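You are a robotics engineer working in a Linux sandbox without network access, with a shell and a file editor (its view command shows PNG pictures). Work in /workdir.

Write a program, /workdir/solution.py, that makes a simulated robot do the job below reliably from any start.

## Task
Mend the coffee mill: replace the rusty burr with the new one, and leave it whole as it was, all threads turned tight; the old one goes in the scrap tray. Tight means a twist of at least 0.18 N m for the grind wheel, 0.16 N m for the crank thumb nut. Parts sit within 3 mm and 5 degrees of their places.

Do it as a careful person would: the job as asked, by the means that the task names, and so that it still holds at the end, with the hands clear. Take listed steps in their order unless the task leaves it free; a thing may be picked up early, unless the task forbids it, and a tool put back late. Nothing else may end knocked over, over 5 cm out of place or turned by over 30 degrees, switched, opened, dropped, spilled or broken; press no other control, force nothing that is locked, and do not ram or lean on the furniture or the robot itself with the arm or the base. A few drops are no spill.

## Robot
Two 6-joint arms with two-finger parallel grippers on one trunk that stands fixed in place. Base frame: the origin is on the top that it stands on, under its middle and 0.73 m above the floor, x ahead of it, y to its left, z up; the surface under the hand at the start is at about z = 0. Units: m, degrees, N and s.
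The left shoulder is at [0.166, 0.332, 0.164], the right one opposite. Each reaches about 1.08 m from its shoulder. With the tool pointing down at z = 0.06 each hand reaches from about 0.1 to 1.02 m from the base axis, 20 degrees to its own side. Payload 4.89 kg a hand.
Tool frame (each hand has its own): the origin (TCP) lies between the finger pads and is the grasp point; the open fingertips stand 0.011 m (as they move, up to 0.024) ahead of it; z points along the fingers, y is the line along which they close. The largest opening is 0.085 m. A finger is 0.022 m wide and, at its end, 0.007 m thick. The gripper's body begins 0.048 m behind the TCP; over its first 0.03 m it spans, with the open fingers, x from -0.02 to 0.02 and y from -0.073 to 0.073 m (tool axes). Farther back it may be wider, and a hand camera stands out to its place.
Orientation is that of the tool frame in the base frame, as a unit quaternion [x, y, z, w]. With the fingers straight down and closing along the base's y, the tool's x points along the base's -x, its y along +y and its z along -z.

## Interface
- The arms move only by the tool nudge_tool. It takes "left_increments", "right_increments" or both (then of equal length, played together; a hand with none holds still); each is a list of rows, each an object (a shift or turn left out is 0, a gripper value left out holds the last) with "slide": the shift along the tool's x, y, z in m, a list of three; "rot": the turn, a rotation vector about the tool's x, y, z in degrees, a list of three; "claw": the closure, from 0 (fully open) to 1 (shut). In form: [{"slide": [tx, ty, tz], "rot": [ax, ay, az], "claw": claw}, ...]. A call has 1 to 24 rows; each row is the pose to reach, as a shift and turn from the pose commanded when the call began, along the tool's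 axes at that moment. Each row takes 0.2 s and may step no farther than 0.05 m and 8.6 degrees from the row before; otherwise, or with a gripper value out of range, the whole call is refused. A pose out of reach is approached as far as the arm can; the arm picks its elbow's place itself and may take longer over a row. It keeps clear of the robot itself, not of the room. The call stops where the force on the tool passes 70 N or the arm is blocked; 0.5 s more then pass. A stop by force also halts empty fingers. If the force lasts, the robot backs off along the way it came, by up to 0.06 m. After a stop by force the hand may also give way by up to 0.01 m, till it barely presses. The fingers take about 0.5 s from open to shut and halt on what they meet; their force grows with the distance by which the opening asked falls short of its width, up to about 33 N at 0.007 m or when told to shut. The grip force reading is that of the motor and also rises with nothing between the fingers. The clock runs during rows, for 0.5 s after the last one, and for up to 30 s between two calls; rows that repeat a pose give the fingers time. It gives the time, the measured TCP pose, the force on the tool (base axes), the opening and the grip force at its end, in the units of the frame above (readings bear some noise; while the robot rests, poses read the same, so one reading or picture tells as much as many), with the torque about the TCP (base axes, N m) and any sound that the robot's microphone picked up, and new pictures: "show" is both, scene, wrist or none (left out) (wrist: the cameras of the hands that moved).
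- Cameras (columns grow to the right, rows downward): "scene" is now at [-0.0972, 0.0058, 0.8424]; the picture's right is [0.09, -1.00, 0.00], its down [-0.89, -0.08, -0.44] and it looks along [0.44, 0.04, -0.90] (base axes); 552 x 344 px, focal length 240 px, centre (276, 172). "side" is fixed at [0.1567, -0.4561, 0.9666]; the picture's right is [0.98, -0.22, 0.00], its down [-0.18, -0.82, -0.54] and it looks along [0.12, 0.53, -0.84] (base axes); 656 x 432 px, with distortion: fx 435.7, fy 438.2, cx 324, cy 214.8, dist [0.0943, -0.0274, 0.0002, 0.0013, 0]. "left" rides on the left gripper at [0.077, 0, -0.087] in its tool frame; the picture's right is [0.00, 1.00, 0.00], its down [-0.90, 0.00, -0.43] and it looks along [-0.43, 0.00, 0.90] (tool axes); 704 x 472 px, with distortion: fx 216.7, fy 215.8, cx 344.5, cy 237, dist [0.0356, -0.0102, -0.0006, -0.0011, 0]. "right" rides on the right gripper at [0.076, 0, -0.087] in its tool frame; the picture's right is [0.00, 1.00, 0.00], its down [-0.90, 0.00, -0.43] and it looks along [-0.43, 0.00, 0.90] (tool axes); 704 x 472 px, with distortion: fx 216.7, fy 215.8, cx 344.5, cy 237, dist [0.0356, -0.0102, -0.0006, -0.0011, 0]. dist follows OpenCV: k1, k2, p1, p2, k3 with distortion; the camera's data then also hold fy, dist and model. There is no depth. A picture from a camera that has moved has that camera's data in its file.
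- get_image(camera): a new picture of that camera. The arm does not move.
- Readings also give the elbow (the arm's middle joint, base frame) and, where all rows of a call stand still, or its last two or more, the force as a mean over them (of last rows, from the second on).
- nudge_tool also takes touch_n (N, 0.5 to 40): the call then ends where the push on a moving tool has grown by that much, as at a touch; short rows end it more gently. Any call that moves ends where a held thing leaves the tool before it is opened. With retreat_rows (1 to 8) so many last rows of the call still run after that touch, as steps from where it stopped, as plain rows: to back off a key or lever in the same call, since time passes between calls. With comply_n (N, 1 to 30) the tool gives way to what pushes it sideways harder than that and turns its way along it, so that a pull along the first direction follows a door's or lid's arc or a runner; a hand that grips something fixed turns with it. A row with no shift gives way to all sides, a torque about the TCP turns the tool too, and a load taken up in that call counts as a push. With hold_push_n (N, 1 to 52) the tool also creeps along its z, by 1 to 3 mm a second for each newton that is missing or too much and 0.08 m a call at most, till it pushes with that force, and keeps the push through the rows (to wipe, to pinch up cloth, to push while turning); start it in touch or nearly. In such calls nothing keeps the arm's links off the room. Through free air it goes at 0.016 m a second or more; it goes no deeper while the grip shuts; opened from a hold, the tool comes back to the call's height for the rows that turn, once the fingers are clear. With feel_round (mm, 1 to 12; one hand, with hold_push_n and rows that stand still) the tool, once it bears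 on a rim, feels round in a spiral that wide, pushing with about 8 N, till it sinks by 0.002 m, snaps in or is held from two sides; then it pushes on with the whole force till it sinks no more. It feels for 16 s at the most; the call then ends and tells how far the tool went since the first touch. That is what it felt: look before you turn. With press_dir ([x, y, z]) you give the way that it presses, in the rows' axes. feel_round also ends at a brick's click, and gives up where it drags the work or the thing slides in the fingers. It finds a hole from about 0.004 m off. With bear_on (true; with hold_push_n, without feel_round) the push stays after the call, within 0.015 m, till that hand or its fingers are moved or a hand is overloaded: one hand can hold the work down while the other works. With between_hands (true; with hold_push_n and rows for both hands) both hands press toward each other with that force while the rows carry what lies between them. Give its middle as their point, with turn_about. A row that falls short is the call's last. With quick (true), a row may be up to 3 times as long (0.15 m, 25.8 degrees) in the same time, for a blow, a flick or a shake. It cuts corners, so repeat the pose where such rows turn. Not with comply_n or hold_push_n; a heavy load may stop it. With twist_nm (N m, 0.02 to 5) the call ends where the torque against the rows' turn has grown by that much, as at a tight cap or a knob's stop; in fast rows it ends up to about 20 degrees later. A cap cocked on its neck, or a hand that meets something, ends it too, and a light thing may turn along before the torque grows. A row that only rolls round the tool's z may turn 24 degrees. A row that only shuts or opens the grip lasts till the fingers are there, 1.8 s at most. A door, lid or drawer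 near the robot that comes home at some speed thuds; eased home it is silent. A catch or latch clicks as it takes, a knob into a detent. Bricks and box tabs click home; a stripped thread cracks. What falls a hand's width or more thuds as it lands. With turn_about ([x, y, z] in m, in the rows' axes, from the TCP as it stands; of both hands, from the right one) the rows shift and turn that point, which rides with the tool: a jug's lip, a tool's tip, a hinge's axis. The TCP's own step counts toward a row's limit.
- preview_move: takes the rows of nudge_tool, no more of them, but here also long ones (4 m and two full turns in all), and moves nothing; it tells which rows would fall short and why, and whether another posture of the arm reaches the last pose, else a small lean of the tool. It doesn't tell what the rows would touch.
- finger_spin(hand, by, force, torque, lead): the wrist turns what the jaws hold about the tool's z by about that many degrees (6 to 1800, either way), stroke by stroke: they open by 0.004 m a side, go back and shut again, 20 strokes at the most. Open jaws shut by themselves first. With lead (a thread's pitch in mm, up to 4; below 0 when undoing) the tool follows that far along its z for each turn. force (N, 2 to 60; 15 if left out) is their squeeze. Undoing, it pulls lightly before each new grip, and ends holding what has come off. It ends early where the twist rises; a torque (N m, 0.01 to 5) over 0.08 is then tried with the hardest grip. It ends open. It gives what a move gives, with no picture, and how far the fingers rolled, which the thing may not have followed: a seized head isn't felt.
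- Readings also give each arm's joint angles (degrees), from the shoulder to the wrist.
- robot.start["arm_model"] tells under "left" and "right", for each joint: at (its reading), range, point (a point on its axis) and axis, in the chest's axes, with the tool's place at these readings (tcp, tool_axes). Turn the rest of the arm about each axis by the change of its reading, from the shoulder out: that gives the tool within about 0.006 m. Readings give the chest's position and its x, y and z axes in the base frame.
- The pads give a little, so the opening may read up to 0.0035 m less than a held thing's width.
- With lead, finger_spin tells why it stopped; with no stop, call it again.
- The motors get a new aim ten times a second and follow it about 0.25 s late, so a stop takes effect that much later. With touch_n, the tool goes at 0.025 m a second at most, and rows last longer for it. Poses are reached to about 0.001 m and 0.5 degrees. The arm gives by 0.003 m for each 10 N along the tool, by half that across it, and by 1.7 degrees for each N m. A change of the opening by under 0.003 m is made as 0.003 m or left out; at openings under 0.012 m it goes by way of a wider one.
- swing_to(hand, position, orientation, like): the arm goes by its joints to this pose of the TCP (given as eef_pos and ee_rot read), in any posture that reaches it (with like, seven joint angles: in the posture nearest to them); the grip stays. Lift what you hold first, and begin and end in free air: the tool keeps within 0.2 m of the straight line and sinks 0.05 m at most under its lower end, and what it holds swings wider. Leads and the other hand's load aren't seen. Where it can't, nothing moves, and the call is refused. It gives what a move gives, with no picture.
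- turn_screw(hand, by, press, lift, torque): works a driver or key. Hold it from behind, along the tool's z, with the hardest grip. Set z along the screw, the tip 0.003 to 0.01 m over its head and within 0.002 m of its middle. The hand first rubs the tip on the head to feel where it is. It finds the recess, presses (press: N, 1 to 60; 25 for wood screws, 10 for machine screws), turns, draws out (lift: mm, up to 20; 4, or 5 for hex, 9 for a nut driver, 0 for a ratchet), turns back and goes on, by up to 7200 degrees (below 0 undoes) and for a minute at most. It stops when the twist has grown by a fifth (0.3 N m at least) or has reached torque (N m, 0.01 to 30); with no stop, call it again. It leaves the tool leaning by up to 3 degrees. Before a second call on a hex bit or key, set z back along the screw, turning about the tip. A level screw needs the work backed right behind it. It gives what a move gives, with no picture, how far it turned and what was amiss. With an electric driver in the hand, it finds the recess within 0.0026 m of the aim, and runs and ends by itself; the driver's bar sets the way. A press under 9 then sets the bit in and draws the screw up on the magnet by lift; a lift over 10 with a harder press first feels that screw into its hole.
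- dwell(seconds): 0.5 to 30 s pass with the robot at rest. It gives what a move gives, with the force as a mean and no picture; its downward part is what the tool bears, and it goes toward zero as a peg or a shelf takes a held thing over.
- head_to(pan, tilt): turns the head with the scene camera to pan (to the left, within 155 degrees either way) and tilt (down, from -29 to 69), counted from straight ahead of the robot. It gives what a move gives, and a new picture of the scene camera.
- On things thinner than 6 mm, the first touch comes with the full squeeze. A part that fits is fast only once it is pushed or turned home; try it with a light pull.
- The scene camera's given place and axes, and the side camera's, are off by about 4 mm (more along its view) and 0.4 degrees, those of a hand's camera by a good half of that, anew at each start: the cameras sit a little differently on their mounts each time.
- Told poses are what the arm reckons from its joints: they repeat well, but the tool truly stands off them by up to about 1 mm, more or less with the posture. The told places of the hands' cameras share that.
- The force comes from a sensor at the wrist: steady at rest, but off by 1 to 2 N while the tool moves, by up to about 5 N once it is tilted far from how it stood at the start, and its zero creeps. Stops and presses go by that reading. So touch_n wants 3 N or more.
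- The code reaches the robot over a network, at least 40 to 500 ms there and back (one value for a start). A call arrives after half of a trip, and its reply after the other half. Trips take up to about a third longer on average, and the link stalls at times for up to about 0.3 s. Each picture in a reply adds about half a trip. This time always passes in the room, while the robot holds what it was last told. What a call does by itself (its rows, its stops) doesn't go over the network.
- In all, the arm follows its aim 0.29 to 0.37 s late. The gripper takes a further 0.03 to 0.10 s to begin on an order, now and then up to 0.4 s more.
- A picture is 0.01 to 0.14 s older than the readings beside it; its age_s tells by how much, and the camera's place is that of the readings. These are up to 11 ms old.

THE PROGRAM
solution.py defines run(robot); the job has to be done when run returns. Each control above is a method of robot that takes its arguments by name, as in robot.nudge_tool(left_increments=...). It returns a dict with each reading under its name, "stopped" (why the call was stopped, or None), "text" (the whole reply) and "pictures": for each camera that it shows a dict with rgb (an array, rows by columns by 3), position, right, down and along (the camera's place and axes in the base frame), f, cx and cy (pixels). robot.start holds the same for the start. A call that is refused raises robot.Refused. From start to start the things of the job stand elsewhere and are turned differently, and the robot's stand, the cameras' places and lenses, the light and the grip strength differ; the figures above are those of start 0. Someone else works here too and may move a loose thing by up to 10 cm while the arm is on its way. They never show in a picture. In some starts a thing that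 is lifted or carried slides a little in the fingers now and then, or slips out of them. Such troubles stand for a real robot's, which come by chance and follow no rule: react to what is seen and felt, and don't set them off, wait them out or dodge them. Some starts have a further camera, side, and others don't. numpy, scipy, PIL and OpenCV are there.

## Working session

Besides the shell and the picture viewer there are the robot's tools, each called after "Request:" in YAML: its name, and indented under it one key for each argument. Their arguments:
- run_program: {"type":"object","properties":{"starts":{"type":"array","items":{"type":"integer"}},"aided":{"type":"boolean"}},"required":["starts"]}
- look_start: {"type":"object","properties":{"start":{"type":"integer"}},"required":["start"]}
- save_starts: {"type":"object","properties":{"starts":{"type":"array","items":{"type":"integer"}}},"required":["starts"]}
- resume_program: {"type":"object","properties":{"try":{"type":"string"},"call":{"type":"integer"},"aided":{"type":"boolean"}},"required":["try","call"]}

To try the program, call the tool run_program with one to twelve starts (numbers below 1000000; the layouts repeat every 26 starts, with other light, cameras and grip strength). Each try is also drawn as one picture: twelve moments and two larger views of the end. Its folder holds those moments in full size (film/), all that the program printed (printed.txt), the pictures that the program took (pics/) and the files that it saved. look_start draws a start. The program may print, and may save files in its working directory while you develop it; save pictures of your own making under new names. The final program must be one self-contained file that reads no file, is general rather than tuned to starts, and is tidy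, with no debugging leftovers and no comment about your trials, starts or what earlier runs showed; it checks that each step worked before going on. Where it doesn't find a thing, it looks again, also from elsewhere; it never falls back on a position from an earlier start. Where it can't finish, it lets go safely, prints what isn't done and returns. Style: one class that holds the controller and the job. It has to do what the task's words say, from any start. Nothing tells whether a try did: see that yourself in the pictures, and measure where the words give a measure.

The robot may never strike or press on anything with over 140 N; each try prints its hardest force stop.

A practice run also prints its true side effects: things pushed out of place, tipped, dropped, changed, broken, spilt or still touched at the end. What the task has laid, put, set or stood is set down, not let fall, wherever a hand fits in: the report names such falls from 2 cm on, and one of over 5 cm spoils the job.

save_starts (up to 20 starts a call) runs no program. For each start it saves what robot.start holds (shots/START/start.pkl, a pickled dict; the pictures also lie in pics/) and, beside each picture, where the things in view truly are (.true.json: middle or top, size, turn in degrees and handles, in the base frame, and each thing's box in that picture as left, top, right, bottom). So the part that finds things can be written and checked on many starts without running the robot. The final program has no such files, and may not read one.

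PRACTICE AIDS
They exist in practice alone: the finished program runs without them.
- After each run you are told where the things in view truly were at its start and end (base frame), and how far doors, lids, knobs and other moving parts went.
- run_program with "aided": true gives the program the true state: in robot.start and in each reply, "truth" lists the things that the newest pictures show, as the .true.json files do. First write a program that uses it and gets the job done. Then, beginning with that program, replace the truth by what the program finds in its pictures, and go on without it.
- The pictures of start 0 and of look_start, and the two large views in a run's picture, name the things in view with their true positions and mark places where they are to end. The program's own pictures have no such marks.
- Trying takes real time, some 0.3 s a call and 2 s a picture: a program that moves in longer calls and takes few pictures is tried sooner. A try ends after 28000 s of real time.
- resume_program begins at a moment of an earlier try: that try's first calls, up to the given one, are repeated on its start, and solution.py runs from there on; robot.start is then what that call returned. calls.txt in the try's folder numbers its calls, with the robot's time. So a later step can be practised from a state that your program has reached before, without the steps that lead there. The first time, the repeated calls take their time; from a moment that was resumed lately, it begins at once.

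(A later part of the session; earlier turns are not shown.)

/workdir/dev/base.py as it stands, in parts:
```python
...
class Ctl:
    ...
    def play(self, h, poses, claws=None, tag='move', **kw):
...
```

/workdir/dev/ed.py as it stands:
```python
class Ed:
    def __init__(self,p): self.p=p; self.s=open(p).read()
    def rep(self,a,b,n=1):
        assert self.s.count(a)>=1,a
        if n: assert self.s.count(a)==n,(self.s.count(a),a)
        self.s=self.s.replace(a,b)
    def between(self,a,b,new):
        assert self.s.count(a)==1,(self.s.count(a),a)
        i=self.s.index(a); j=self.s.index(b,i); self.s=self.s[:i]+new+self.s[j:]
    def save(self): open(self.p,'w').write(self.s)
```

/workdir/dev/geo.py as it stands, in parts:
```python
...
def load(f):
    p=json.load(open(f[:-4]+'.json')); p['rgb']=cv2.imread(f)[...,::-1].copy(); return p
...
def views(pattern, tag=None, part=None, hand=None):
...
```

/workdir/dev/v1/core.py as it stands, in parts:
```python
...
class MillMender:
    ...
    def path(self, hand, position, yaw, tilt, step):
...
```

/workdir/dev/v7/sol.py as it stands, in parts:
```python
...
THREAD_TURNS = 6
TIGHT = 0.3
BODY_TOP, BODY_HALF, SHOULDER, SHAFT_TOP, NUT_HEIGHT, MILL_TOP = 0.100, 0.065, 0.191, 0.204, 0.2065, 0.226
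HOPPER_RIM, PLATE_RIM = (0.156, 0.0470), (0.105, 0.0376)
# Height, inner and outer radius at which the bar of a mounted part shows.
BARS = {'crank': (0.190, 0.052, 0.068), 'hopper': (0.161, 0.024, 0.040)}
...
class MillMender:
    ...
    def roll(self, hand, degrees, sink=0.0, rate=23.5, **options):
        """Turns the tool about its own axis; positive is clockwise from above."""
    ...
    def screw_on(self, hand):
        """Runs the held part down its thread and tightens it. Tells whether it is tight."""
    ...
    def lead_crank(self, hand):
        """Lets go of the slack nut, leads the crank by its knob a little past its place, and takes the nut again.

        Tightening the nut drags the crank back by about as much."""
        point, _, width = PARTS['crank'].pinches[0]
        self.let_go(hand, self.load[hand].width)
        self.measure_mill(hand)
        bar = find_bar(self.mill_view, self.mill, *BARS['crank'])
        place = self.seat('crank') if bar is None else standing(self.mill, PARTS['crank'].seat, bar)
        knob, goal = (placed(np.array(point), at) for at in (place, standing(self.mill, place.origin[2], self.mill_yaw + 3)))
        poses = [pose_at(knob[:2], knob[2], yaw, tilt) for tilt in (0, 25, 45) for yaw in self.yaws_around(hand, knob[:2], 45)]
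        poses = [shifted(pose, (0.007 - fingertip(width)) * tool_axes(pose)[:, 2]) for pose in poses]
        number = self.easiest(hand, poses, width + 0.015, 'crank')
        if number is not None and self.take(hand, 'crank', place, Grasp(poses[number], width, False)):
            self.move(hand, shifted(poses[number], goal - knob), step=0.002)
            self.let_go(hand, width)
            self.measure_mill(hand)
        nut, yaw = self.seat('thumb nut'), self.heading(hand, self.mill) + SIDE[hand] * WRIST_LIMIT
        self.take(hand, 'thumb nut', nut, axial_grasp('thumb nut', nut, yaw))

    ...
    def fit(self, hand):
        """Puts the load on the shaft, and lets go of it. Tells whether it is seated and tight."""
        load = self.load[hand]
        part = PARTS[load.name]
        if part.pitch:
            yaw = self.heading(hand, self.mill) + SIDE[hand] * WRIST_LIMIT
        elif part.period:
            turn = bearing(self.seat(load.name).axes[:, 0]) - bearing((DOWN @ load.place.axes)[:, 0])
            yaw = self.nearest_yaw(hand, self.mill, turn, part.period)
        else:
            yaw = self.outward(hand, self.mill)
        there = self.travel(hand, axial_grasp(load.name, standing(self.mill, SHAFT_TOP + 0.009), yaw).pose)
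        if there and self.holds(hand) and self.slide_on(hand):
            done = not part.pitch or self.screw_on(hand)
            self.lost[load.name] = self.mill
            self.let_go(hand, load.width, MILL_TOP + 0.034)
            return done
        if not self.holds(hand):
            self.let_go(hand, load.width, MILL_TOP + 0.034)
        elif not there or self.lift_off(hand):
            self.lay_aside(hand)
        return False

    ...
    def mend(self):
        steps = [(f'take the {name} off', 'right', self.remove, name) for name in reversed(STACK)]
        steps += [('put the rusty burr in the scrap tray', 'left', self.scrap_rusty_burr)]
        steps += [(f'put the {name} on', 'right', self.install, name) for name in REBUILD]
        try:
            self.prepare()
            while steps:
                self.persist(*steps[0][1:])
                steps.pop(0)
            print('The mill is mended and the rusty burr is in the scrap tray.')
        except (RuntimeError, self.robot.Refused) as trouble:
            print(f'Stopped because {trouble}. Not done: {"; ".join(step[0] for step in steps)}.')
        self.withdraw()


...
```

```bash
cd /workdir && python - <<'EOF'
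import sys; sys.path.insert(0,'dev')
from ed import Ed
e=Ed('dev/v7/sol.py')
e.rep("except (RuntimeError, self.robot.Refused) as trouble:","except (RuntimeError, ValueError, cv2.error, self.robot.Refused) as trouble:")
e.save()
EOF
cp dev/v7/sol.py solution.py && python -c "import solution"
```

```text
(no output)
```

Request:
run_program:
  starts: [217,218,219,220,221,222]
  aided: false

```text
start 217: the program ran to its end; ended at 898 s after 497 calls; force stops 0; side effects: none; picture: runs/060_start217/film.png
truly, at the start (base frame, m): coffee mill body middle [0.33, -0.157, 0.102], turned -69.0 degrees; new burr middle [0.254, -0.362, 0.02], turned -126.0 degrees; mill hopper middle [0.33, -0.157, 0.133], turned -69.0 degrees; lock collar middle [0.33, -0.157, 0.176], turned -69.0 degrees; mill crank middle [0.348, -0.203, 0.203], turned -69.0 degrees; grind wheel middle [0.33, -0.157, 0.168], turned -69.0 degrees; crank thumb nut middle [0.33, -0.157, 0.201], turned -69.0 degrees; rusty burr middle [0.33, -0.157, 0.119], turned -69.0 degrees; cmill scrap top [0.244, 0.354, 0.004], turned -61.0 degrees; coffee mill leaflet middle [0.621, 0.022, 0.133], turned -97.0 degrees; coffee mill drawer middle [0.311, -0.164, 0.028], slid to 0.0 (shut 0.0, open 0.06); blue parts tray middle [0.254, -0.362, 0.006], turned -126.0 degrees
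truly, at the end (base frame, m): coffee mill body middle [0.33, -0.151, 0.102], turned -69.0 degrees; new burr middle [0.33, -0.151, 0.119], turned -100.0 degrees; mill hopper middle [0.33, -0.151, 0.133], turned -70.0 degrees; lock collar middle [0.33, -0.151, 0.176], turned 18.0 degrees; mill crank middle [0.347, -0.198, 0.203], turned -71.0 degrees; grind wheel middle [0.33, -0.151, 0.167], turned -171.0 degrees; crank thumb nut middle [0.33, -0.151, 0.201], turned 65.0 degrees; rusty burr middle [0.256, 0.351, 0.02], turned -129.0 degrees; cmill scrap top [0.244, 0.354, 0.004], turned -61.0 degrees; coffee mill drawer middle [0.311, -0.159, 0.028], slid to 0.0 (shut 0.0, open 0.06); coffee mill leaflet middle [0.621, 0.022, 0.133], turned -97.0 degrees; blue parts tray middle [0.254, -0.361, 0.006], turned -126.0 degrees
truly, parts that move: coffee mill drawer slides from 0 (shut) to 60 (open) mm: 0 at the start, 0 to 0 on the way, 0 at the end
The mill is mended and the rusty burr is in the scrap tray.

start 218: the program ran to its end; ended at 971 s after 496 calls; force stops 0; side effects: none; picture: runs/060_start218/film.png
truly, at the start (base frame, m): coffee mill body middle [0.278, -0.169, 0.102], turned -25.0 degrees; new burr middle [0.265, -0.416, 0.02], turned -104.0 degrees; mill hopper middle [0.277, -0.169, 0.133], turned -25.0 degrees; lock collar middle [0.278, -0.169, 0.176], turned -22.0 degrees; mill crank middle [0.324, -0.188, 0.203], turned -22.0 degrees; grind wheel middle [0.278, -0.169, 0.167], turned -31.0 degrees; crank thumb nut middle [0.278, -0.169, 0.201], turned -27.0 degrees; rusty burr middle [0.278, -0.169, 0.119], turned -23.0 degrees; cmill scrap top [0.207, 0.271, 0.004], turned -99.0 degrees; coffee mill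 leaflet middle [0.616, 0.033, 0.133], turned -98.0 degrees; blue parts tray middle [0.265, -0.416, 0.006], turned -104.0 degrees; coffee mill drawer middle [0.269, -0.188, 0.028], slid to 0.0 (shut 0.0, open 0.06)
truly, at the end (base frame, m): coffee mill body middle [0.281, -0.159, 0.102], turned -27.0 degrees; new burr middle [0.28, -0.16, 0.119], turned -61.0 degrees; mill hopper middle [0.281, -0.159, 0.133], turned -28.0 degrees; lock collar middle [0.281, -0.159, 0.176], turned -29.0 degrees; mill crank middle [0.324, -0.182, 0.203], turned -28.0 degrees; grind wheel middle [0.281, -0.159, 0.167], turned 109.0 degrees; crank thumb nut middle [0.281, -0.159, 0.201], turned -149.0 degrees; rusty burr middle [0.216, 0.264, 0.02], turned -117.0 degrees; cmill scrap top [0.207, 0.271, 0.004], turned -99.0 degrees; coffee mill drawer middle [0.271, -0.178, 0.028], slid to 0.0 (shut 0.0, open 0.06); coffee mill leaflet middle [0.616, 0.033, 0.133], turned -98.0 degrees
truly, parts that move: coffee mill drawer slides from 0 (shut) to 60 (open) mm: 0 at the start, 0 to 0 on the way, 0 at the end
The mill is mended and the rusty burr is in the scrap tray.

start 219: the program ran to its end; ended at 885 s after 506 calls; force stops 0; side effects: none; picture: runs/060_start219/film.png
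truly, at the start (base frame, m): coffee mill body middle [0.187, -0.087, 0.102], turned -79.0 degrees; new burr middle [0.226, -0.39, 0.02], turned -59.0 degrees; mill hopper middle [0.187, -0.087, 0.133], turned -79.0 degrees; lock collar middle [0.187, -0.087, 0.176], turned -79.0 degrees; mill crank middle [0.197, -0.135, 0.203], turned -79.0 degrees; grind wheel middle [0.187, -0.087, 0.168], turned -79.0 degrees; crank thumb nut middle [0.187, -0.087, 0.201], turned -79.0 degrees; rusty burr middle [0.187, -0.087, 0.119], turned -79.0 degrees; cmill scrap top [0.266, 0.286, 0.004], turned -86.0 degrees; coffee mill leaflet middle [0.631, -0.07, 0.133], turned -98.0 degrees
truly, at the end (base frame, m): coffee mill body middle [0.19, -0.084, 0.102], turned -84.0 degrees; new burr middle [0.19, -0.085, 0.119], turned -6.0 degrees; mill hopper middle [0.19, -0.084, 0.133], turned -84.0 degrees; lock collar middle [0.19, -0.084, 0.176], turned 92.0 degrees; mill crank middle [0.194, -0.133, 0.203], turned -85.0 degrees; grind wheel middle [0.19, -0.084, 0.167], turned 59.0 degrees; crank thumb nut middle [0.19, -0.084, 0.201], turned 53.0 degrees; rusty burr middle [0.275, 0.281, 0.02], turned 179.0 degrees; cmill scrap top [0.266, 0.286, 0.004], turned -86.0 degrees; coffee mill drawer middle [0.169, -0.086, 0.028], slid to 0.0 (shut 0.0, open 0.06); scrap tray middle [0.266, 0.286, 0.015], turned -86.0 degrees
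truly, parts that move: coffee mill drawer slides from 0 (shut) to 60 (open) mm: 0 at the start, 0 to 0 on the way, 0 at the end
The mill is mended and the rusty burr is in the scrap tray.

start 220: the program ran to its end; ended at 961 s after 497 calls; force stops 0; side effects: none; picture: runs/060_start220/film.png
truly, at the start (base frame, m): coffee mill body middle [0.175, -0.085, 0.102], turned -128.0 degrees; new burr middle [0.258, -0.265, 0.02], turned -88.0 degrees; mill hopper middle [0.175, -0.085, 0.133], turned -128.0 degrees; lock collar middle [0.175, -0.085, 0.176], turned -128.0 degrees; mill crank middle [0.145, -0.124, 0.203], turned -128.0 degrees; grind wheel middle [0.175, -0.085, 0.168], turned -128.0 degrees; crank thumb nut middle [0.175, -0.085, 0.201], turned -128.0 degrees; rusty burr middle [0.175, -0.085, 0.119], turned -128.0 degrees; cmill scrap top [0.256, 0.449, 0.004], turned -66.0 degrees; coffee mill leaflet middle [0.656, 0.158, 0.133], turned -89.0 degrees
truly, at the end (base frame, m): coffee mill body middle [0.179, -0.081, 0.102], turned -122.0 degrees; new burr middle [0.179, -0.081, 0.119], turned -57.0 degrees; mill hopper middle [0.179, -0.081, 0.133], turned -122.0 degrees; lock collar middle [0.179, -0.081, 0.176], turned -125.0 degrees; mill crank middle [0.152, -0.123, 0.203], turned -123.0 degrees; grind wheel middle [0.179, -0.081, 0.167], turned 148.0 degrees; crank thumb nut middle [0.179, -0.081, 0.201], turned 124.0 degrees; rusty burr middle [0.264, 0.449, 0.02], turned 176.0 degrees; cmill scrap top [0.256, 0.449, 0.004], turned -66.0 degrees; coffee mill drawer middle [0.161, -0.07, 0.028], slid to 0.0 (shut 0.0, open 0.06); blue parts tray middle [0.258, -0.265, 0.006], turned -88.0 degrees
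truly, parts that move: coffee mill drawer slides from 0 (shut) to 60 (open) mm: 0 at the start, 0 to 0 on the way, 0 at the end
The mill is mended and the rusty burr is in the scrap tray.

start 221: the program ran to its end; ended at 935 s after 492 calls; force stops 0; side effects: none; picture: runs/060_start221/film.png
truly, at the start (base frame, m): coffee mill body middle [0.223, -0.15, 0.102], turned -86.0 degrees; new burr middle [0.237, -0.413, 0.02], turned -78.0 degrees; mill hopper middle [0.223, -0.15, 0.133], turned -86.0 degrees; lock collar middle [0.223, -0.15, 0.176], turned -86.0 degrees; mill crank middle [0.227, -0.2, 0.203], turned -86.0 degrees; grind wheel middle [0.223, -0.15, 0.168], turned -86.0 degrees; crank thumb nut middle [0.223, -0.15, 0.201], turned -86.0 degrees; rusty burr middle [0.223, -0.15, 0.119], turned -86.0 degrees; cmill scrap top [0.234, 0.247, 0.004], turned -104.0 degrees; coffee mill leaflet middle [0.621, -0.101, 0.133], turned -94.0 degrees
truly, at the end (base frame, m): coffee mill body middle [0.224, -0.153, 0.102], turned -87.0 degrees; new burr middle [0.224, -0.154, 0.119], turned -22.0 degrees; mill hopper middle [0.224, -0.153, 0.133], turned -87.0 degrees; lock collar middle [0.224, -0.153, 0.176], turned 91.0 degrees; mill crank middle [0.225, -0.202, 0.203], turned -89.0 degrees; grind wheel middle [0.224, -0.153, 0.167], turned 59.0 degrees; crank thumb nut middle [0.224, -0.153, 0.201], turned 172.0 degrees; rusty burr middle [0.241, 0.239, 0.02], turned 171.0 degrees; cmill scrap top [0.234, 0.247, 0.004], turned -104.0 degrees; coffee mill drawer middle [0.203, -0.154, 0.028], slid to 0.0 (shut 0.0, open 0.06); coffee mill leaflet middle [0.621, -0.101, 0.133], turned -94.0 degrees
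truly, parts that move: coffee mill drawer slides from 0 (shut) to 60 (open) mm: 0 at the start, 0 to 0 on the way, 0 at the end
The mill is mended and the rusty burr is in the scrap tray.

start 222: the program ran to its end; ended at 892 s after 500 calls; force stops 0; side effects: none; picture: runs/060_start222/film.png
truly, at the start (base frame, m): coffee mill body middle [0.28, 0.192, 0.102], turned -42.0 degrees; new burr middle [0.225, -0.252, 0.02], turned -95.0 degrees; mill hopper middle [0.28, 0.192, 0.133], turned -42.0 degrees; lock collar middle [0.28, 0.192, 0.176], turned -42.0 degrees; mill crank middle [0.317, 0.159, 0.203], turned -42.0 degrees; grind wheel middle [0.28, 0.192, 0.168], turned -42.0 degrees; crank thumb nut middle [0.28, 0.192, 0.201], turned -42.0 degrees; rusty burr middle [0.28, 0.192, 0.119], turned -42.0 degrees; cmill scrap top [0.246, 0.453, 0.004], turned -101.0 degrees; coffee mill drawer middle [0.266, 0.177, 0.028], slid to 0.0 (shut 0.0, open 0.06); coffee mill leaflet middle [0.63, 0.177, 0.133], turned -83.0 degrees
truly, at the end (base frame, m): coffee mill body middle [0.285, 0.183, 0.102], turned -41.0 degrees; new burr middle [0.285, 0.183, 0.119], turned 171.0 degrees; mill hopper middle [0.284, 0.184, 0.133], turned -41.0 degrees; lock collar middle [0.285, 0.183, 0.176], turned -45.0 degrees; mill crank middle [0.321, 0.151, 0.203], turned -42.0 degrees; grind wheel middle [0.285, 0.183, 0.167], turned 96.0 degrees; crank thumb nut middle [0.285, 0.183, 0.201], turned 88.0 degrees; rusty burr middle [0.256, 0.455, 0.02], turned 16.0 degrees; cmill scrap top [0.246, 0.453, 0.004], turned -101.0 degrees; coffee mill drawer middle [0.271, 0.168, 0.028], slid to 0.0 (shut 0.0, open 0.06); coffee mill leaflet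 middle [0.63, 0.177, 0.133], turned -83.0 degrees
truly, parts that move: coffee mill drawer slides from 0 (shut) to 60 (open) mm: 0 at the start, 0 to 0 on the way, 0 at the end
The mill is mended and the rusty burr is in the scrap tray.
```

```bash
cd /workdir && python - <<'EOF'
import glob,json
w=lambda d,p:(d+p/2)%p-p/2
for f in sorted(glob.glob('runs/04[4-7]*/views.jsonl')+glob.glob('runs/059*/views.jsonl')):
    out=[];T={}
    for l in open(f):
        v=json.loads(l)
        for t in v['truth']: T[t['name']]=t
        if v['tag'] not in('measure_mill','hover','gripped'): continue
        b,c,n,k=T.get('coffee mill body'),T.get('lock collar'),T.get('new burr'),T.get('mill crank')
        if not(b and c and n) or n['centre'][2]<0.1: continue
        if v['tag']=='hover' and v['part']=='collar': out.append('hov%d'%w(c['yaw']-b['yaw'],90))
        elif abs(c['centre'][2]-0.176)<0.003 and v['tag']=='measure_mill':
            out.append('%d/%s'%(w(c['yaw']-b['yaw'],90), '%d'%w(k['yaw']-b['yaw'],360) if abs(k['centre'][2]-0.203)<0.003 else '-'))
    print(f.split('/')[1],*out)
EOF
```

```text
044_start167 -2/-3 -2/-3 -2/2 -5/-1 -4/0 -3/3 -5/0 -5/1 -4/2 -7/-1 -5/0 -5/4 -6/2 -5/3 -4/4 -7/1 -6/2 -5/2 -6/1 -4/2 -4/3 -5/-1
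045_start168 hov0 0/- -1/-1 -3/-3 -2/-2 -2/-2 -3/-3 -3/-3 -3/-3 -4/-5
045_start169 hov-1 0/- 0/- -1/-2 0/-1 0/3 -3/-1
045_start170 hov-1 0/- -1/0 -4/-4 -3/-3 -2/2 -4/0
045_start171 hov0 1/- 0/0 -2/-3 -2/-3 -1/2 -3/0
045_start172 hov-5 1/- 1/-1 0/-1
045_start173 hov0 0/- 1/0 0/- -1/-2 -2/-3 -1/3 -3/2
046_start174 hov0 0/- 0/- -2/-3 -2/-2 -1/1 -3/-2 -3/-1 -2/2 -4/-1
046_start175 hov0 1/- 1/0 -2/-3
046_start176 hov0 -1/- -1/- -3/-3 4/4 4/3 -4/-5 4/4 4/3 -4/-5
046_start177 hov-2 -1/- -1/0 -3/-3 -2/-3 -2/2 -4/-1
046_start178 hov-1 -1/- 0/- -2/-2
046_start179 hov0 1/- 0/0 0/-5 -3/-4 -3/3 -2/0
046_start194 hov-3 -1/- 0/- -3/-3 -3/-3 -3/3 -5/1
047_start176 hov-1 0/- -1/- -1/-1 -1/2 -3/0
047_start180 hov-1 -1/- -1/0 -1/-1 -1/2 -5/-2
047_start181 hov1 1/- 1/- 0/-1 1/2 -2/-1
047_start182 hov-1 -1/- -1/- -1/-2 -1/3 -3/1
047_start183 hov-2 -1/- -1/- -2/-1 -1/2 -4/-1
047_start184 hov0 -1/- -1/- -1/-1 -1/2 -4/-1
059_start213 hov0 0/- 0/0 -1/-1 0/2 -4/-3
059_start214 hov1 1/- 1/- 0/-1 0/2 -3/-1
059_start215 hov-3 -3/- -3/- -3/-1 -3/3 -6/0
059_start216 hov-2 -1/- -1/- -1/-1 0/4 -2/1
```

```bash
cd /workdir && python - <<'EOF'
import sys; sys.path.insert(0,'dev')
from ed import Ed
e=Ed('dev/v7/sol.py')
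e.rep("TIGHT = 0.3\n","TIGHT = 0.3\n# Degrees by which tightening the nut drags the crank and the collar back within their play.\nDRAG = 3\n")
e.rep('''        """Lets go of the slack nut, leads the crank by its knob a little past its place, and takes the nut again.

        Tightening the nut drags the crank back by about as much."""
''','''        """Lets go of the slack nut, leads the crank by its knob a little past its place, and takes the nut again."""
''')
e.rep("self.mill_yaw + 3)","self.mill_yaw + DRAG)")
e.rep('''            done = not part.pitch or self.screw_on(hand)
''','''            if load.name == 'collar':
                self.roll(hand, -DRAG)
            done = not part.pitch or self.screw_on(hand)
''')
e.save()
EOF
cp dev/v7/sol.py solution.py && python -c "import solution"
```

```text
(no output)
```

Request:
run_program:
  starts: [223,224,225,226,227,228]
  aided: false

```text
start 223: the program ran to its end; ended at 977 s after 485 calls; force stops 0; side effects: none; picture: runs/061_start223/film.png
truly, at the start (base frame, m): coffee mill body middle [0.23, -0.087, 0.102], turned -45.0 degrees; new burr middle [0.221, -0.327, 0.02], turned -110.0 degrees; mill hopper middle [0.23, -0.087, 0.133], turned -45.0 degrees; lock collar middle [0.23, -0.087, 0.176], turned -45.0 degrees; mill crank middle [0.265, -0.122, 0.203], turned -45.0 degrees; grind wheel middle [0.23, -0.087, 0.168], turned -45.0 degrees; crank thumb nut middle [0.23, -0.087, 0.201], turned -45.0 degrees; rusty burr middle [0.23, -0.087, 0.119], turned -45.0 degrees; cmill scrap top [0.266, 0.463, 0.004], turned -73.0 degrees; coffee mill leaflet middle [0.632, 0.097, 0.133], turned -82.0 degrees
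truly, at the end (base frame, m): coffee mill body middle [0.231, -0.085, 0.102], turned -45.0 degrees; new burr middle [0.23, -0.085, 0.119], turned -81.0 degrees; mill hopper middle [0.231, -0.085, 0.133], turned -45.0 degrees; lock collar middle [0.231, -0.084, 0.176], turned -46.0 degrees; mill crank middle [0.265, -0.12, 0.203], turned -46.0 degrees; grind wheel middle [0.231, -0.085, 0.167], turned -146.0 degrees; crank thumb nut middle [0.231, -0.085, 0.201], turned -178.0 degrees; rusty burr middle [0.274, 0.464, 0.02], turned -96.0 degrees; cmill scrap top [0.266, 0.463, 0.004], turned -73.0 degrees; coffee mill drawer middle [0.216, -0.099, 0.028], slid to 0.0 (shut 0.0, open 0.06); coffee mill leaflet middle [0.632, 0.097, 0.133], turned -82.0 degrees; blue parts tray middle [0.221, -0.327, 0.006], turned -110.0 degrees
truly, parts that move: coffee mill drawer slides from 0 (shut) to 60 (open) mm: 0 at the start, 0 to 0 on the way, 0 at the end
The mill is mended and the rusty burr is in the scrap tray.

start 224: the program ran to its end; ended at 1099 s after 501 calls; force stops 0; side effects: none; picture: runs/061_start224/film.png
truly, at the start (base frame, m): coffee mill body middle [0.262, -0.114, 0.102], turned -20.0 degrees; new burr middle [0.253, -0.412, 0.02], turned -91.0 degrees; mill hopper middle [0.262, -0.114, 0.133], turned -20.0 degrees; lock collar middle [0.262, -0.114, 0.176], turned -20.0 degrees; mill crank middle [0.308, -0.131, 0.203], turned -20.0 degrees; grind wheel middle [0.262, -0.114, 0.168], turned -20.0 degrees; crank thumb nut middle [0.262, -0.114, 0.201], turned -20.0 degrees; rusty burr middle [0.262, -0.114, 0.119], turned -20.0 degrees; cmill scrap top [0.265, 0.321, 0.004], turned -68.0 degrees; coffee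 mill leaflet middle [0.623, 0.043, 0.133], turned -98.0 degrees; blue parts tray middle [0.253, -0.412, 0.006], turned -91.0 degrees
truly, at the end (base frame, m): coffee mill body middle [0.258, -0.123, 0.102], turned -22.0 degrees; new burr middle [0.258, -0.123, 0.119], turned -38.0 degrees; mill hopper middle [0.258, -0.123, 0.133], turned -22.0 degrees; lock collar middle [0.258, -0.122, 0.176], turned 66.0 degrees; mill crank middle [0.303, -0.142, 0.203], turned -24.0 degrees; grind wheel middle [0.258, -0.123, 0.167], turned -97.0 degrees; crank thumb nut middle [0.258, -0.123, 0.201], turned -136.0 degrees; rusty burr middle [0.274, 0.317, 0.02], turned -98.0 degrees; cmill scrap top [0.265, 0.321, 0.004], turned -68.0 degrees; coffee mill drawer middle [0.251, -0.142, 0.028], slid to 0.0 (shut 0.0, open 0.06); coffee mill leaflet middle [0.623, 0.043, 0.133], turned -98.0 degrees
truly, parts that move: coffee mill drawer slides from 0 (shut) to 60 (open) mm: 0 at the start, 0 to 0 on the way, 0 at the end
The mill is mended and the rusty burr is in the scrap tray.

start 225: the program ran to its end; ended at 927 s after 523 calls; force stops 0; side effects: none; picture: runs/061_start225/film.png
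truly, at the start (base frame, m): coffee mill body middle [0.274, -0.181, 0.102], turned -119.0 degrees; new burr middle [0.232, -0.413, 0.02], turned -116.0 degrees; mill hopper middle [0.274, -0.181, 0.133], turned -119.0 degrees; lock collar middle [0.274, -0.181, 0.176], turned -119.0 degrees; mill crank middle [0.25, -0.225, 0.203], turned -119.0 degrees; grind wheel middle [0.274, -0.181, 0.168], turned -119.0 degrees; crank thumb nut middle [0.274, -0.181, 0.201], turned -119.0 degrees; rusty burr middle [0.274, -0.181, 0.119], turned -119.0 degrees; cmill scrap top [0.265, 0.252, 0.004], turned -116.0 degrees; coffee mill leaflet middle [0.605, -0.085, 0.133], turned -100.0 degrees
truly, at the end (base frame, m): coffee mill body middle [0.282, -0.185, 0.102], turned -127.0 degrees; new burr middle [0.281, -0.185, 0.119], turned -77.0 degrees; mill hopper middle [0.282, -0.186, 0.133], turned -124.0 degrees; lock collar middle [0.282, -0.185, 0.176], turned -36.0 degrees; mill crank middle [0.251, -0.224, 0.203], turned -128.0 degrees; grind wheel middle [0.282, -0.185, 0.167], turned -114.0 degrees; crank thumb nut middle [0.282, -0.185, 0.201], turned 35.0 degrees; rusty burr middle [0.272, 0.246, 0.02], turned 152.0 degrees; cmill scrap top [0.265, 0.253, 0.004], turned -116.0 degrees; coffee mill drawer middle [0.265, -0.173, 0.028], slid to 0.0 (shut 0.0, open 0.06); coffee mill leaflet middle [0.605, -0.085, 0.133], turned -100.0 degrees; blue parts tray middle [0.232, -0.413, 0.006], turned -116.0 degrees
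truly, parts that move: coffee mill drawer slides from 0 (shut) to 60 (open) mm: 0 at the start, 0 to 0 on the way, 0 at the end
The mill is mended and the rusty burr is in the scrap tray.

start 226: the program ran to its end; ended at 936 s after 519 calls; force stops 0; side effects: none; picture: runs/061_start226/film.png
truly, at the start (base frame, m): coffee mill body middle [0.255, -0.187, 0.102], turned -137.0 degrees; new burr middle [0.219, -0.37, 0.02], turned -61.0 degrees; mill hopper middle [0.255, -0.187, 0.133], turned -137.0 degrees; lock collar middle [0.255, -0.187, 0.176], turned -137.0 degrees; mill crank middle [0.219, -0.221, 0.203], turned -137.0 degrees; grind wheel middle [0.255, -0.187, 0.168], turned -137.0 degrees; crank thumb nut middle [0.255, -0.187, 0.201], turned -137.0 degrees; rusty burr middle [0.255, -0.187, 0.119], turned -137.0 degrees; cmill scrap top [0.26, 0.302, 0.004], turned -106.0 degrees; coffee mill leaflet middle [0.643, -0.126, 0.133], turned -88.0 degrees; coffee mill drawer middle [0.241, -0.172, 0.028], slid to 0.0 (shut 0.0, open 0.06); blue parts tray middle [0.219, -0.37, 0.006], turned -61.0 degrees
truly, at the end (base frame, m): coffee mill body middle [0.258, -0.2, 0.102], turned -140.0 degrees; new burr middle [0.258, -0.201, 0.119], turned -30.0 degrees; mill hopper middle [0.259, -0.201, 0.133], turned -139.0 degrees; lock collar middle [0.259, -0.2, 0.176], turned -50.0 degrees; mill crank middle [0.221, -0.233, 0.203], turned -139.0 degrees; grind wheel middle [0.258, -0.2, 0.167], turned -1.0 degrees; crank thumb nut middle [0.258, -0.2, 0.201], turned -6.0 degrees; rusty burr middle [0.267, 0.296, 0.02], turned 148.0 degrees; cmill scrap top [0.26, 0.302, 0.004], turned -106.0 degrees; coffee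 mill drawer middle [0.245, -0.185, 0.028], slid to 0.0 (shut 0.0, open 0.06); blue parts tray middle [0.219, -0.37, 0.006], turned -61.0 degrees; coffee mill leaflet middle [0.643, -0.126, 0.133], turned -88.0 degrees
truly, parts that move: coffee mill drawer slides from 0 (shut) to 60 (open) mm: 0 at the start, 0 to 0 on the way, 0 at the end
The mill is mended and the rusty burr is in the scrap tray.

start 227: the simulator could not run this start; take another

start 228: the program ran to its end; ended at 975 s after 545 calls; force stops 0; side effects: none; picture: runs/061_start228/film.png
truly, at the start (base frame, m): coffee mill body middle [0.278, -0.053, 0.102], turned -129.0 degrees; new burr middle [0.212, -0.374, 0.02], turned -114.0 degrees; mill hopper middle [0.278, -0.053, 0.133], turned -129.0 degrees; lock collar middle [0.278, -0.053, 0.176], turned -129.0 degrees; mill crank middle [0.247, -0.092, 0.203], turned -129.0 degrees; grind wheel middle [0.278, -0.053, 0.168], turned -129.0 degrees; crank thumb nut middle [0.278, -0.053, 0.201], turned -129.0 degrees; rusty burr middle [0.278, -0.053, 0.119], turned -129.0 degrees; cmill scrap top [0.232, 0.254, 0.004], turned -56.0 degrees; coffee mill leaflet middle [0.621, -0.057, 0.133], turned -88.0 degrees
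truly, at the end (base frame, m): coffee mill body middle [0.282, -0.054, 0.102], turned -130.0 degrees; new burr middle [0.283, -0.055, 0.119], turned -78.0 degrees; mill hopper middle [0.283, -0.054, 0.133], turned -130.0 degrees; lock collar middle [0.283, -0.054, 0.176], turned -39.0 degrees; mill crank middle [0.251, -0.093, 0.203], turned -129.0 degrees; grind wheel middle [0.282, -0.054, 0.167], turned 10.0 degrees; crank thumb nut middle [0.282, -0.054, 0.201], turned -8.0 degrees; rusty burr middle [0.241, 0.251, 0.02], turned 135.0 degrees; cmill scrap top [0.232, 0.254, 0.004], turned -56.0 degrees; coffee mill drawer middle [0.267, -0.041, 0.028], slid to 0.0 (shut 0.0, open 0.06); coffee mill leaflet middle [0.621, -0.057, 0.133], turned -88.0 degrees; scrap tray middle [0.232, 0.254, 0.015], turned -56.0 degrees
truly, parts that move: coffee mill drawer slides from 0 (shut) to 60 (open) mm: 0 at the start, 0 to 0 on the way, 0 at the end
The mill is mended and the rusty burr is in the scrap tray.
```

```bash
cd /workdir && ls runs | tail -7; ls runs/061_start227 2>/dev/null; tail -3 runs/061_start227/calls.txt 2>/dev/null; cmp solution.py dev/v7/sol.py
```

```text
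060_start221
060_start222
061_start223
061_start224
061_start225
061_start226
061_start228
```

Request:
run_program:
  starts: [229,230,231,232,233,242,253]
  aided: false

```text
start 229: the program ran to its end; ended at 1051 s after 498 calls; force stops 0; side effects: none; picture: runs/062_start229/film.png
truly, at the start (base frame, m): coffee mill body middle [0.362, -0.186, 0.102], turned -63.0 degrees; new burr middle [0.257, -0.402, 0.02], turned -87.0 degrees; mill hopper middle [0.362, -0.186, 0.133], turned -63.0 degrees; lock collar middle [0.362, -0.187, 0.176], turned -63.0 degrees; mill crank middle [0.385, -0.231, 0.203], turned -63.0 degrees; grind wheel middle [0.362, -0.186, 0.168], turned -63.0 degrees; crank thumb nut middle [0.362, -0.186, 0.201], turned -63.0 degrees; rusty burr middle [0.362, -0.186, 0.119], turned -63.0 degrees; cmill scrap top [0.245, 0.326, 0.004], turned -107.0 degrees; coffee mill leaflet middle [0.617, -0.056, 0.133], turned -99.0 degrees
truly, at the end (base frame, m): coffee mill body middle [0.367, -0.184, 0.102], turned -65.0 degrees; new burr middle [0.367, -0.184, 0.119], turned -59.0 degrees; mill hopper middle [0.366, -0.183, 0.133], turned -65.0 degrees; lock collar middle [0.367, -0.184, 0.176], turned -65.0 degrees; mill crank middle [0.386, -0.229, 0.203], turned -67.0 degrees; grind wheel middle [0.367, -0.184, 0.167], turned -166.0 degrees; crank thumb nut middle [0.367, -0.184, 0.201], turned 68.0 degrees; rusty burr middle [0.252, 0.322, 0.02], turned -126.0 degrees; cmill scrap top [0.245, 0.326, 0.004], turned -107.0 degrees; coffee mill drawer middle [0.348, -0.192, 0.028], slid to 0.0 (shut 0.0, open 0.06); coffee mill leaflet middle [0.617, -0.056, 0.133], turned -99.0 degrees; blue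 parts tray middle [0.257, -0.403, 0.006], turned -87.0 degrees
truly, parts that move: coffee mill drawer slides from 0 (shut) to 60 (open) mm: 0 at the start, 0 to 0 on the way, 0 at the end
The mill is mended and the rusty burr is in the scrap tray.

start 230: the program ran to its end; ended at 984 s after 497 calls; force stops 0; side effects: none; picture: runs/062_start230/film.png
truly, at the start (base frame, m): coffee mill body middle [0.348, -0.132, 0.102], turned -141.0 degrees; new burr middle [0.217, -0.363, 0.02], turned -69.0 degrees; mill hopper middle [0.348, -0.132, 0.133], turned -141.0 degrees; lock collar middle [0.348, -0.132, 0.176], turned -141.0 degrees; mill crank middle [0.309, -0.163, 0.203], turned -141.0 degrees; grind wheel middle [0.348, -0.132, 0.168], turned -141.0 degrees; crank thumb nut middle [0.348, -0.132, 0.201], turned -141.0 degrees; rusty burr middle [0.348, -0.132, 0.119], turned -141.0 degrees; cmill scrap top [0.247, 0.353, 0.004], turned -65.0 degrees; coffee mill leaflet middle [0.639, -0.046, 0.133], turned -95.0 degrees; coffee mill drawer middle [0.335, -0.116, 0.028], slid to 0.0 (shut 0.0, open 0.06)
truly, at the end (base frame, m): coffee mill body middle [0.349, -0.125, 0.102], turned -140.0 degrees; new burr middle [0.348, -0.125, 0.119], turned -42.0 degrees; mill hopper middle [0.348, -0.125, 0.133], turned -139.0 degrees; lock collar middle [0.349, -0.125, 0.176], turned -51.0 degrees; mill crank middle [0.309, -0.155, 0.203], turned -143.0 degrees; grind wheel middle [0.349, -0.125, 0.167], turned 3.0 degrees; crank thumb nut middle [0.349, -0.125, 0.201], turned 136.0 degrees; rusty burr middle [0.258, 0.35, 0.02], turned 159.0 degrees; cmill scrap top [0.247, 0.353, 0.004], turned -65.0 degrees; coffee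 mill drawer middle [0.335, -0.109, 0.028], slid to 0.0 (shut 0.0, open 0.06); coffee mill leaflet middle [0.639, -0.046, 0.133], turned -95.0 degrees
truly, parts that move: coffee mill drawer slides from 0 (shut) to 60 (open) mm: 0 at the start, 0 to 0 on the way, 0 at the end
The mill is mended and the rusty burr is in the scrap tray.

start 231: the program ran to its end; ended at 1071 s after 493 calls; force stops 0; side effects: none; picture: runs/062_start231/film.png
truly, at the start (base frame, m): coffee mill body middle [0.265, 0.165, 0.102], turned -43.0 degrees; new burr middle [0.238, -0.228, 0.02], turned -83.0 degrees; mill hopper middle [0.265, 0.165, 0.133], turned -43.0 degrees; lock collar middle [0.265, 0.165, 0.176], turned -43.0 degrees; mill crank middle [0.301, 0.131, 0.203], turned -43.0 degrees; grind wheel middle [0.265, 0.165, 0.168], turned -43.0 degrees; crank thumb nut middle [0.265, 0.165, 0.201], turned -43.0 degrees; rusty burr middle [0.265, 0.165, 0.119], turned -43.0 degrees; cmill scrap top [0.254, 0.422, 0.004], turned -62.0 degrees; scrap tray middle [0.254, 0.422, 0.015], turned -62.0 degrees; coffee mill leaflet middle [0.628, 0.002, 0.133], turned -82.0 degrees; coffee mill drawer middle [0.251, 0.149, 0.028], slid to 0.0 (shut 0.0, open 0.06)
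truly, at the end (base frame, m): coffee mill body middle [0.272, 0.161, 0.102], turned -43.0 degrees; new burr middle [0.272, 0.161, 0.119], turned 178.0 degrees; mill hopper middle [0.272, 0.161, 0.133], turned -43.0 degrees; lock collar middle [0.272, 0.161, 0.176], turned 48.0 degrees; mill crank middle [0.308, 0.127, 0.203], turned -43.0 degrees; grind wheel middle [0.272, 0.161, 0.167], turned 107.0 degrees; crank thumb nut middle [0.272, 0.161, 0.201], turned 88.0 degrees; rusty burr middle [0.265, 0.42, 0.02], turned 8.0 degrees; cmill scrap top [0.254, 0.422, 0.004], turned -62.0 degrees; coffee mill drawer middle [0.258, 0.145, 0.028], slid to 0.0 (shut 0.0, open 0.06); coffee mill leaflet middle [0.628, 0.002, 0.133], turned -82.0 degrees
truly, parts that move: coffee mill drawer slides from 0 (shut) to 60 (open) mm: 0 at the start, 0 to 0 on the way, 0 at the end
The mill is mended and the rusty burr is in the scrap tray.

start 232: the program ran to its end; ended at 971 s after 496 calls; force stops 0; side effects: none; picture: runs/062_start232/film.png
truly, at the start (base frame, m): coffee mill body middle [0.204, -0.129, 0.102], turned -35.0 degrees; new burr middle [0.247, -0.322, 0.02], turned -85.0 degrees; mill hopper middle [0.204, -0.129, 0.133], turned -35.0 degrees; lock collar middle [0.204, -0.129, 0.176], turned -35.0 degrees; mill crank middle [0.245, -0.157, 0.203], turned -35.0 degrees; grind wheel middle [0.204, -0.129, 0.168], turned -35.0 degrees; crank thumb nut middle [0.204, -0.129, 0.201], turned -35.0 degrees; rusty burr middle [0.204, -0.129, 0.119], turned -35.0 degrees; cmill scrap top [0.26, 0.258, 0.004], turned -100.0 degrees; coffee mill leaflet middle [0.647, -0.03, 0.133], turned -88.0 degrees
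truly, at the end (base frame, m): coffee mill body middle [0.21, -0.131, 0.102], turned -36.0 degrees; new burr middle [0.21, -0.131, 0.119], turned -47.0 degrees; mill hopper middle [0.21, -0.131, 0.133], turned -36.0 degrees; lock collar middle [0.21, -0.131, 0.176], turned -36.0 degrees; mill crank middle [0.25, -0.16, 0.203], turned -37.0 degrees; grind wheel middle [0.21, -0.131, 0.167], turned 106.0 degrees; crank thumb nut middle [0.21, -0.131, 0.201], turned -147.0 degrees; rusty burr middle [0.266, 0.252, 0.02], turned -136.0 degrees; cmill scrap top [0.26, 0.258, 0.004], turned -100.0 degrees; coffee mill drawer middle [0.198, -0.148, 0.028], slid to 0.0 (shut 0.0, open 0.06); blue parts tray middle [0.247, -0.323, 0.006], turned -85.0 degrees; scrap tray middle [0.26, 0.258, 0.015], turned -100.0 degrees
truly, parts that move: coffee mill drawer slides from 0 (shut) to 60 (open) mm: 0 at the start, 0 to 0 on the way, 0 at the end
The mill is mended and the rusty burr is in the scrap tray.

start 233: the program ran to its end; ended at 1027 s after 490 calls; force stops 0; side effects: none; picture: runs/062_start233/film.png
truly, at the start (base frame, m): coffee mill body middle [0.291, -0.168, 0.102], turned -45.0 degrees; new burr middle [0.211, -0.422, 0.02], turned -102.0 degrees; mill hopper middle [0.291, -0.168, 0.133], turned -45.0 degrees; lock collar middle [0.291, -0.168, 0.176], turned -45.0 degrees; mill crank middle [0.326, -0.203, 0.203], turned -45.0 degrees; grind wheel middle [0.291, -0.168, 0.168], turned -45.0 degrees; crank thumb nut middle [0.291, -0.168, 0.201], turned -45.0 degrees; rusty burr middle [0.291, -0.168, 0.119], turned -45.0 degrees; cmill scrap top [0.247, 0.263, 0.004], turned -60.0 degrees; coffee mill leaflet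 middle [0.652, -0.118, 0.133], turned -91.0 degrees
truly, at the end (base frame, m): coffee mill body middle [0.29, -0.161, 0.102], turned -45.0 degrees; new burr middle [0.291, -0.161, 0.119], turned -57.0 degrees; mill hopper middle [0.29, -0.161, 0.133], turned -45.0 degrees; lock collar middle [0.29, -0.161, 0.176], turned -44.0 degrees; mill crank middle [0.325, -0.197, 0.203], turned -46.0 degrees; grind wheel middle [0.29, -0.161, 0.167], turned 130.0 degrees; crank thumb nut middle [0.29, -0.161, 0.201], turned -166.0 degrees; rusty burr middle [0.256, 0.26, 0.02], turned -130.0 degrees; cmill scrap top [0.247, 0.263, 0.004], turned -60.0 degrees; coffee mill drawer middle [0.276, -0.176, 0.028], slid to 0.0 (shut 0.0, open 0.06); coffee mill leaflet middle [0.652, -0.118, 0.133], turned -91.0 degrees
truly, parts that move: coffee mill drawer slides from 0 (shut) to 60 (open) mm: 0 at the start, 0 to 0 on the way, 0 at the end
The mill is mended and the rusty burr is in the scrap tray.

start 242: the program ran to its end; ended at 1216 s after 531 calls; force stops 0; side effects: none; picture: runs/062_start242/film.png
truly, at the start (base frame, m): coffee mill body middle [0.295, -0.083, 0.062], turned -179.0 degrees; new burr middle [0.26, -0.367, 0.02], turned -64.0 degrees; mill hopper middle [0.295, -0.113, 0.054], turned -178.0 degrees; lock collar middle [0.296, -0.155, 0.042], turned 179.0 degrees; mill crank middle [0.248, -0.181, 0.031], turned -180.0 degrees; grind wheel middle [0.296, -0.146, 0.044], turned -180.0 degrees; crank thumb nut middle [0.297, -0.179, 0.035], turned 179.0 degrees; cmill scrap top [0.218, 0.324, 0.004], turned -110.0 degrees; coffee mill drawer middle [0.293, -0.017, 0.102], slid to -0.0 (shut 0.0, open 0.06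); coffee mill leaflet middle [0.625, -0.093, 0.133], turned -92.0 degrees; blue parts tray middle [0.26, -0.367, 0.006], turned -64.0 degrees
truly, at the end (base frame, m): coffee mill body middle [0.302, -0.103, 0.102], turned 179.0 degrees; new burr middle [0.302, -0.103, 0.119], turned -23.0 degrees; mill hopper middle [0.302, -0.103, 0.133], turned 179.0 degrees; lock collar middle [0.302, -0.103, 0.176], turned -91.0 degrees; mill crank middle [0.252, -0.102, 0.203], turned 179.0 degrees; grind wheel middle [0.302, -0.103, 0.167], turned -52.0 degrees; crank thumb nut middle [0.302, -0.103, 0.201], turned 71.0 degrees; rusty burr middle [0.225, 0.32, 0.02], turned 77.0 degrees; cmill scrap top [0.218, 0.324, 0.004], turned -110.0 degrees; coffee mill drawer middle [0.302, -0.082, 0.028], slid to 0.0 (shut 0.0, open 0.06); coffee mill leaflet middle [0.625, -0.093, 0.133], turned -92.0 degrees
truly, parts that move: coffee mill drawer slides from 0 (shut) to 60 (open) mm: -0 at the start, -0 to -0 on the way, 0 at the end
The mill is mended and the rusty burr is in the scrap tray.

start 253: the program ran to its end; ended at 1013 s after 510 calls; force stops 0; side effects: none; picture: runs/062_start253/film.png
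truly, at the start (base frame, m): coffee mill body middle [0.34, -0.201, 0.102], turned -65.0 degrees; new burr middle [0.243, -0.391, 0.02], turned -58.0 degrees; mill hopper middle [0.34, -0.201, 0.133], turned -65.0 degrees; lock collar middle [0.34, -0.202, 0.176], turned -65.0 degrees; mill crank middle [0.361, -0.246, 0.203], turned -65.0 degrees; grind wheel middle [0.34, -0.201, 0.168], turned -65.0 degrees; crank thumb nut middle [0.34, -0.201, 0.201], turned -65.0 degrees; rusty burr middle [0.34, -0.202, 0.119], turned -65.0 degrees; cmill scrap top [0.268, 0.278, 0.004], turned -123.0 degrees; coffee mill leaflet middle [0.627, -0.045, 0.133], turned -95.0 degrees; blue parts tray middle [0.243, -0.391, 0.006], turned -58.0 degrees; coffee mill drawer middle [0.321, -0.21, 0.028], slid to 0.0 (shut 0.0, open 0.06)
truly, at the end (base frame, m): coffee mill body middle [0.343, -0.207, 0.102], turned -66.0 degrees; new burr middle [0.344, -0.207, 0.119], turned -35.0 degrees; mill hopper middle [0.344, -0.206, 0.133], turned -66.0 degrees; lock collar middle [0.343, -0.207, 0.176], turned -66.0 degrees; mill crank middle [0.362, -0.252, 0.203], turned -68.0 degrees; grind wheel middle [0.343, -0.207, 0.167], turned -151.0 degrees; crank thumb nut middle [0.343, -0.207, 0.201], turned 33.0 degrees; rusty burr middle [0.276, 0.273, 0.02], turned -137.0 degrees; cmill scrap top [0.268, 0.278, 0.004], turned -123.0 degrees; coffee mill drawer middle [0.324, -0.215, 0.028], slid to 0.0 (shut 0.0, open 0.06); coffee mill leaflet middle [0.627, -0.045, 0.133], turned -95.0 degrees; blue parts tray middle [0.243, -0.392, 0.006], turned -58.0 degrees
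truly, parts that move: coffee mill drawer slides from 0 (shut) to 60 (open) mm: 0 at the start, 0 to 0 on the way, 0 at the end
The mill is mended and the rusty burr is in the scrap tray.
```

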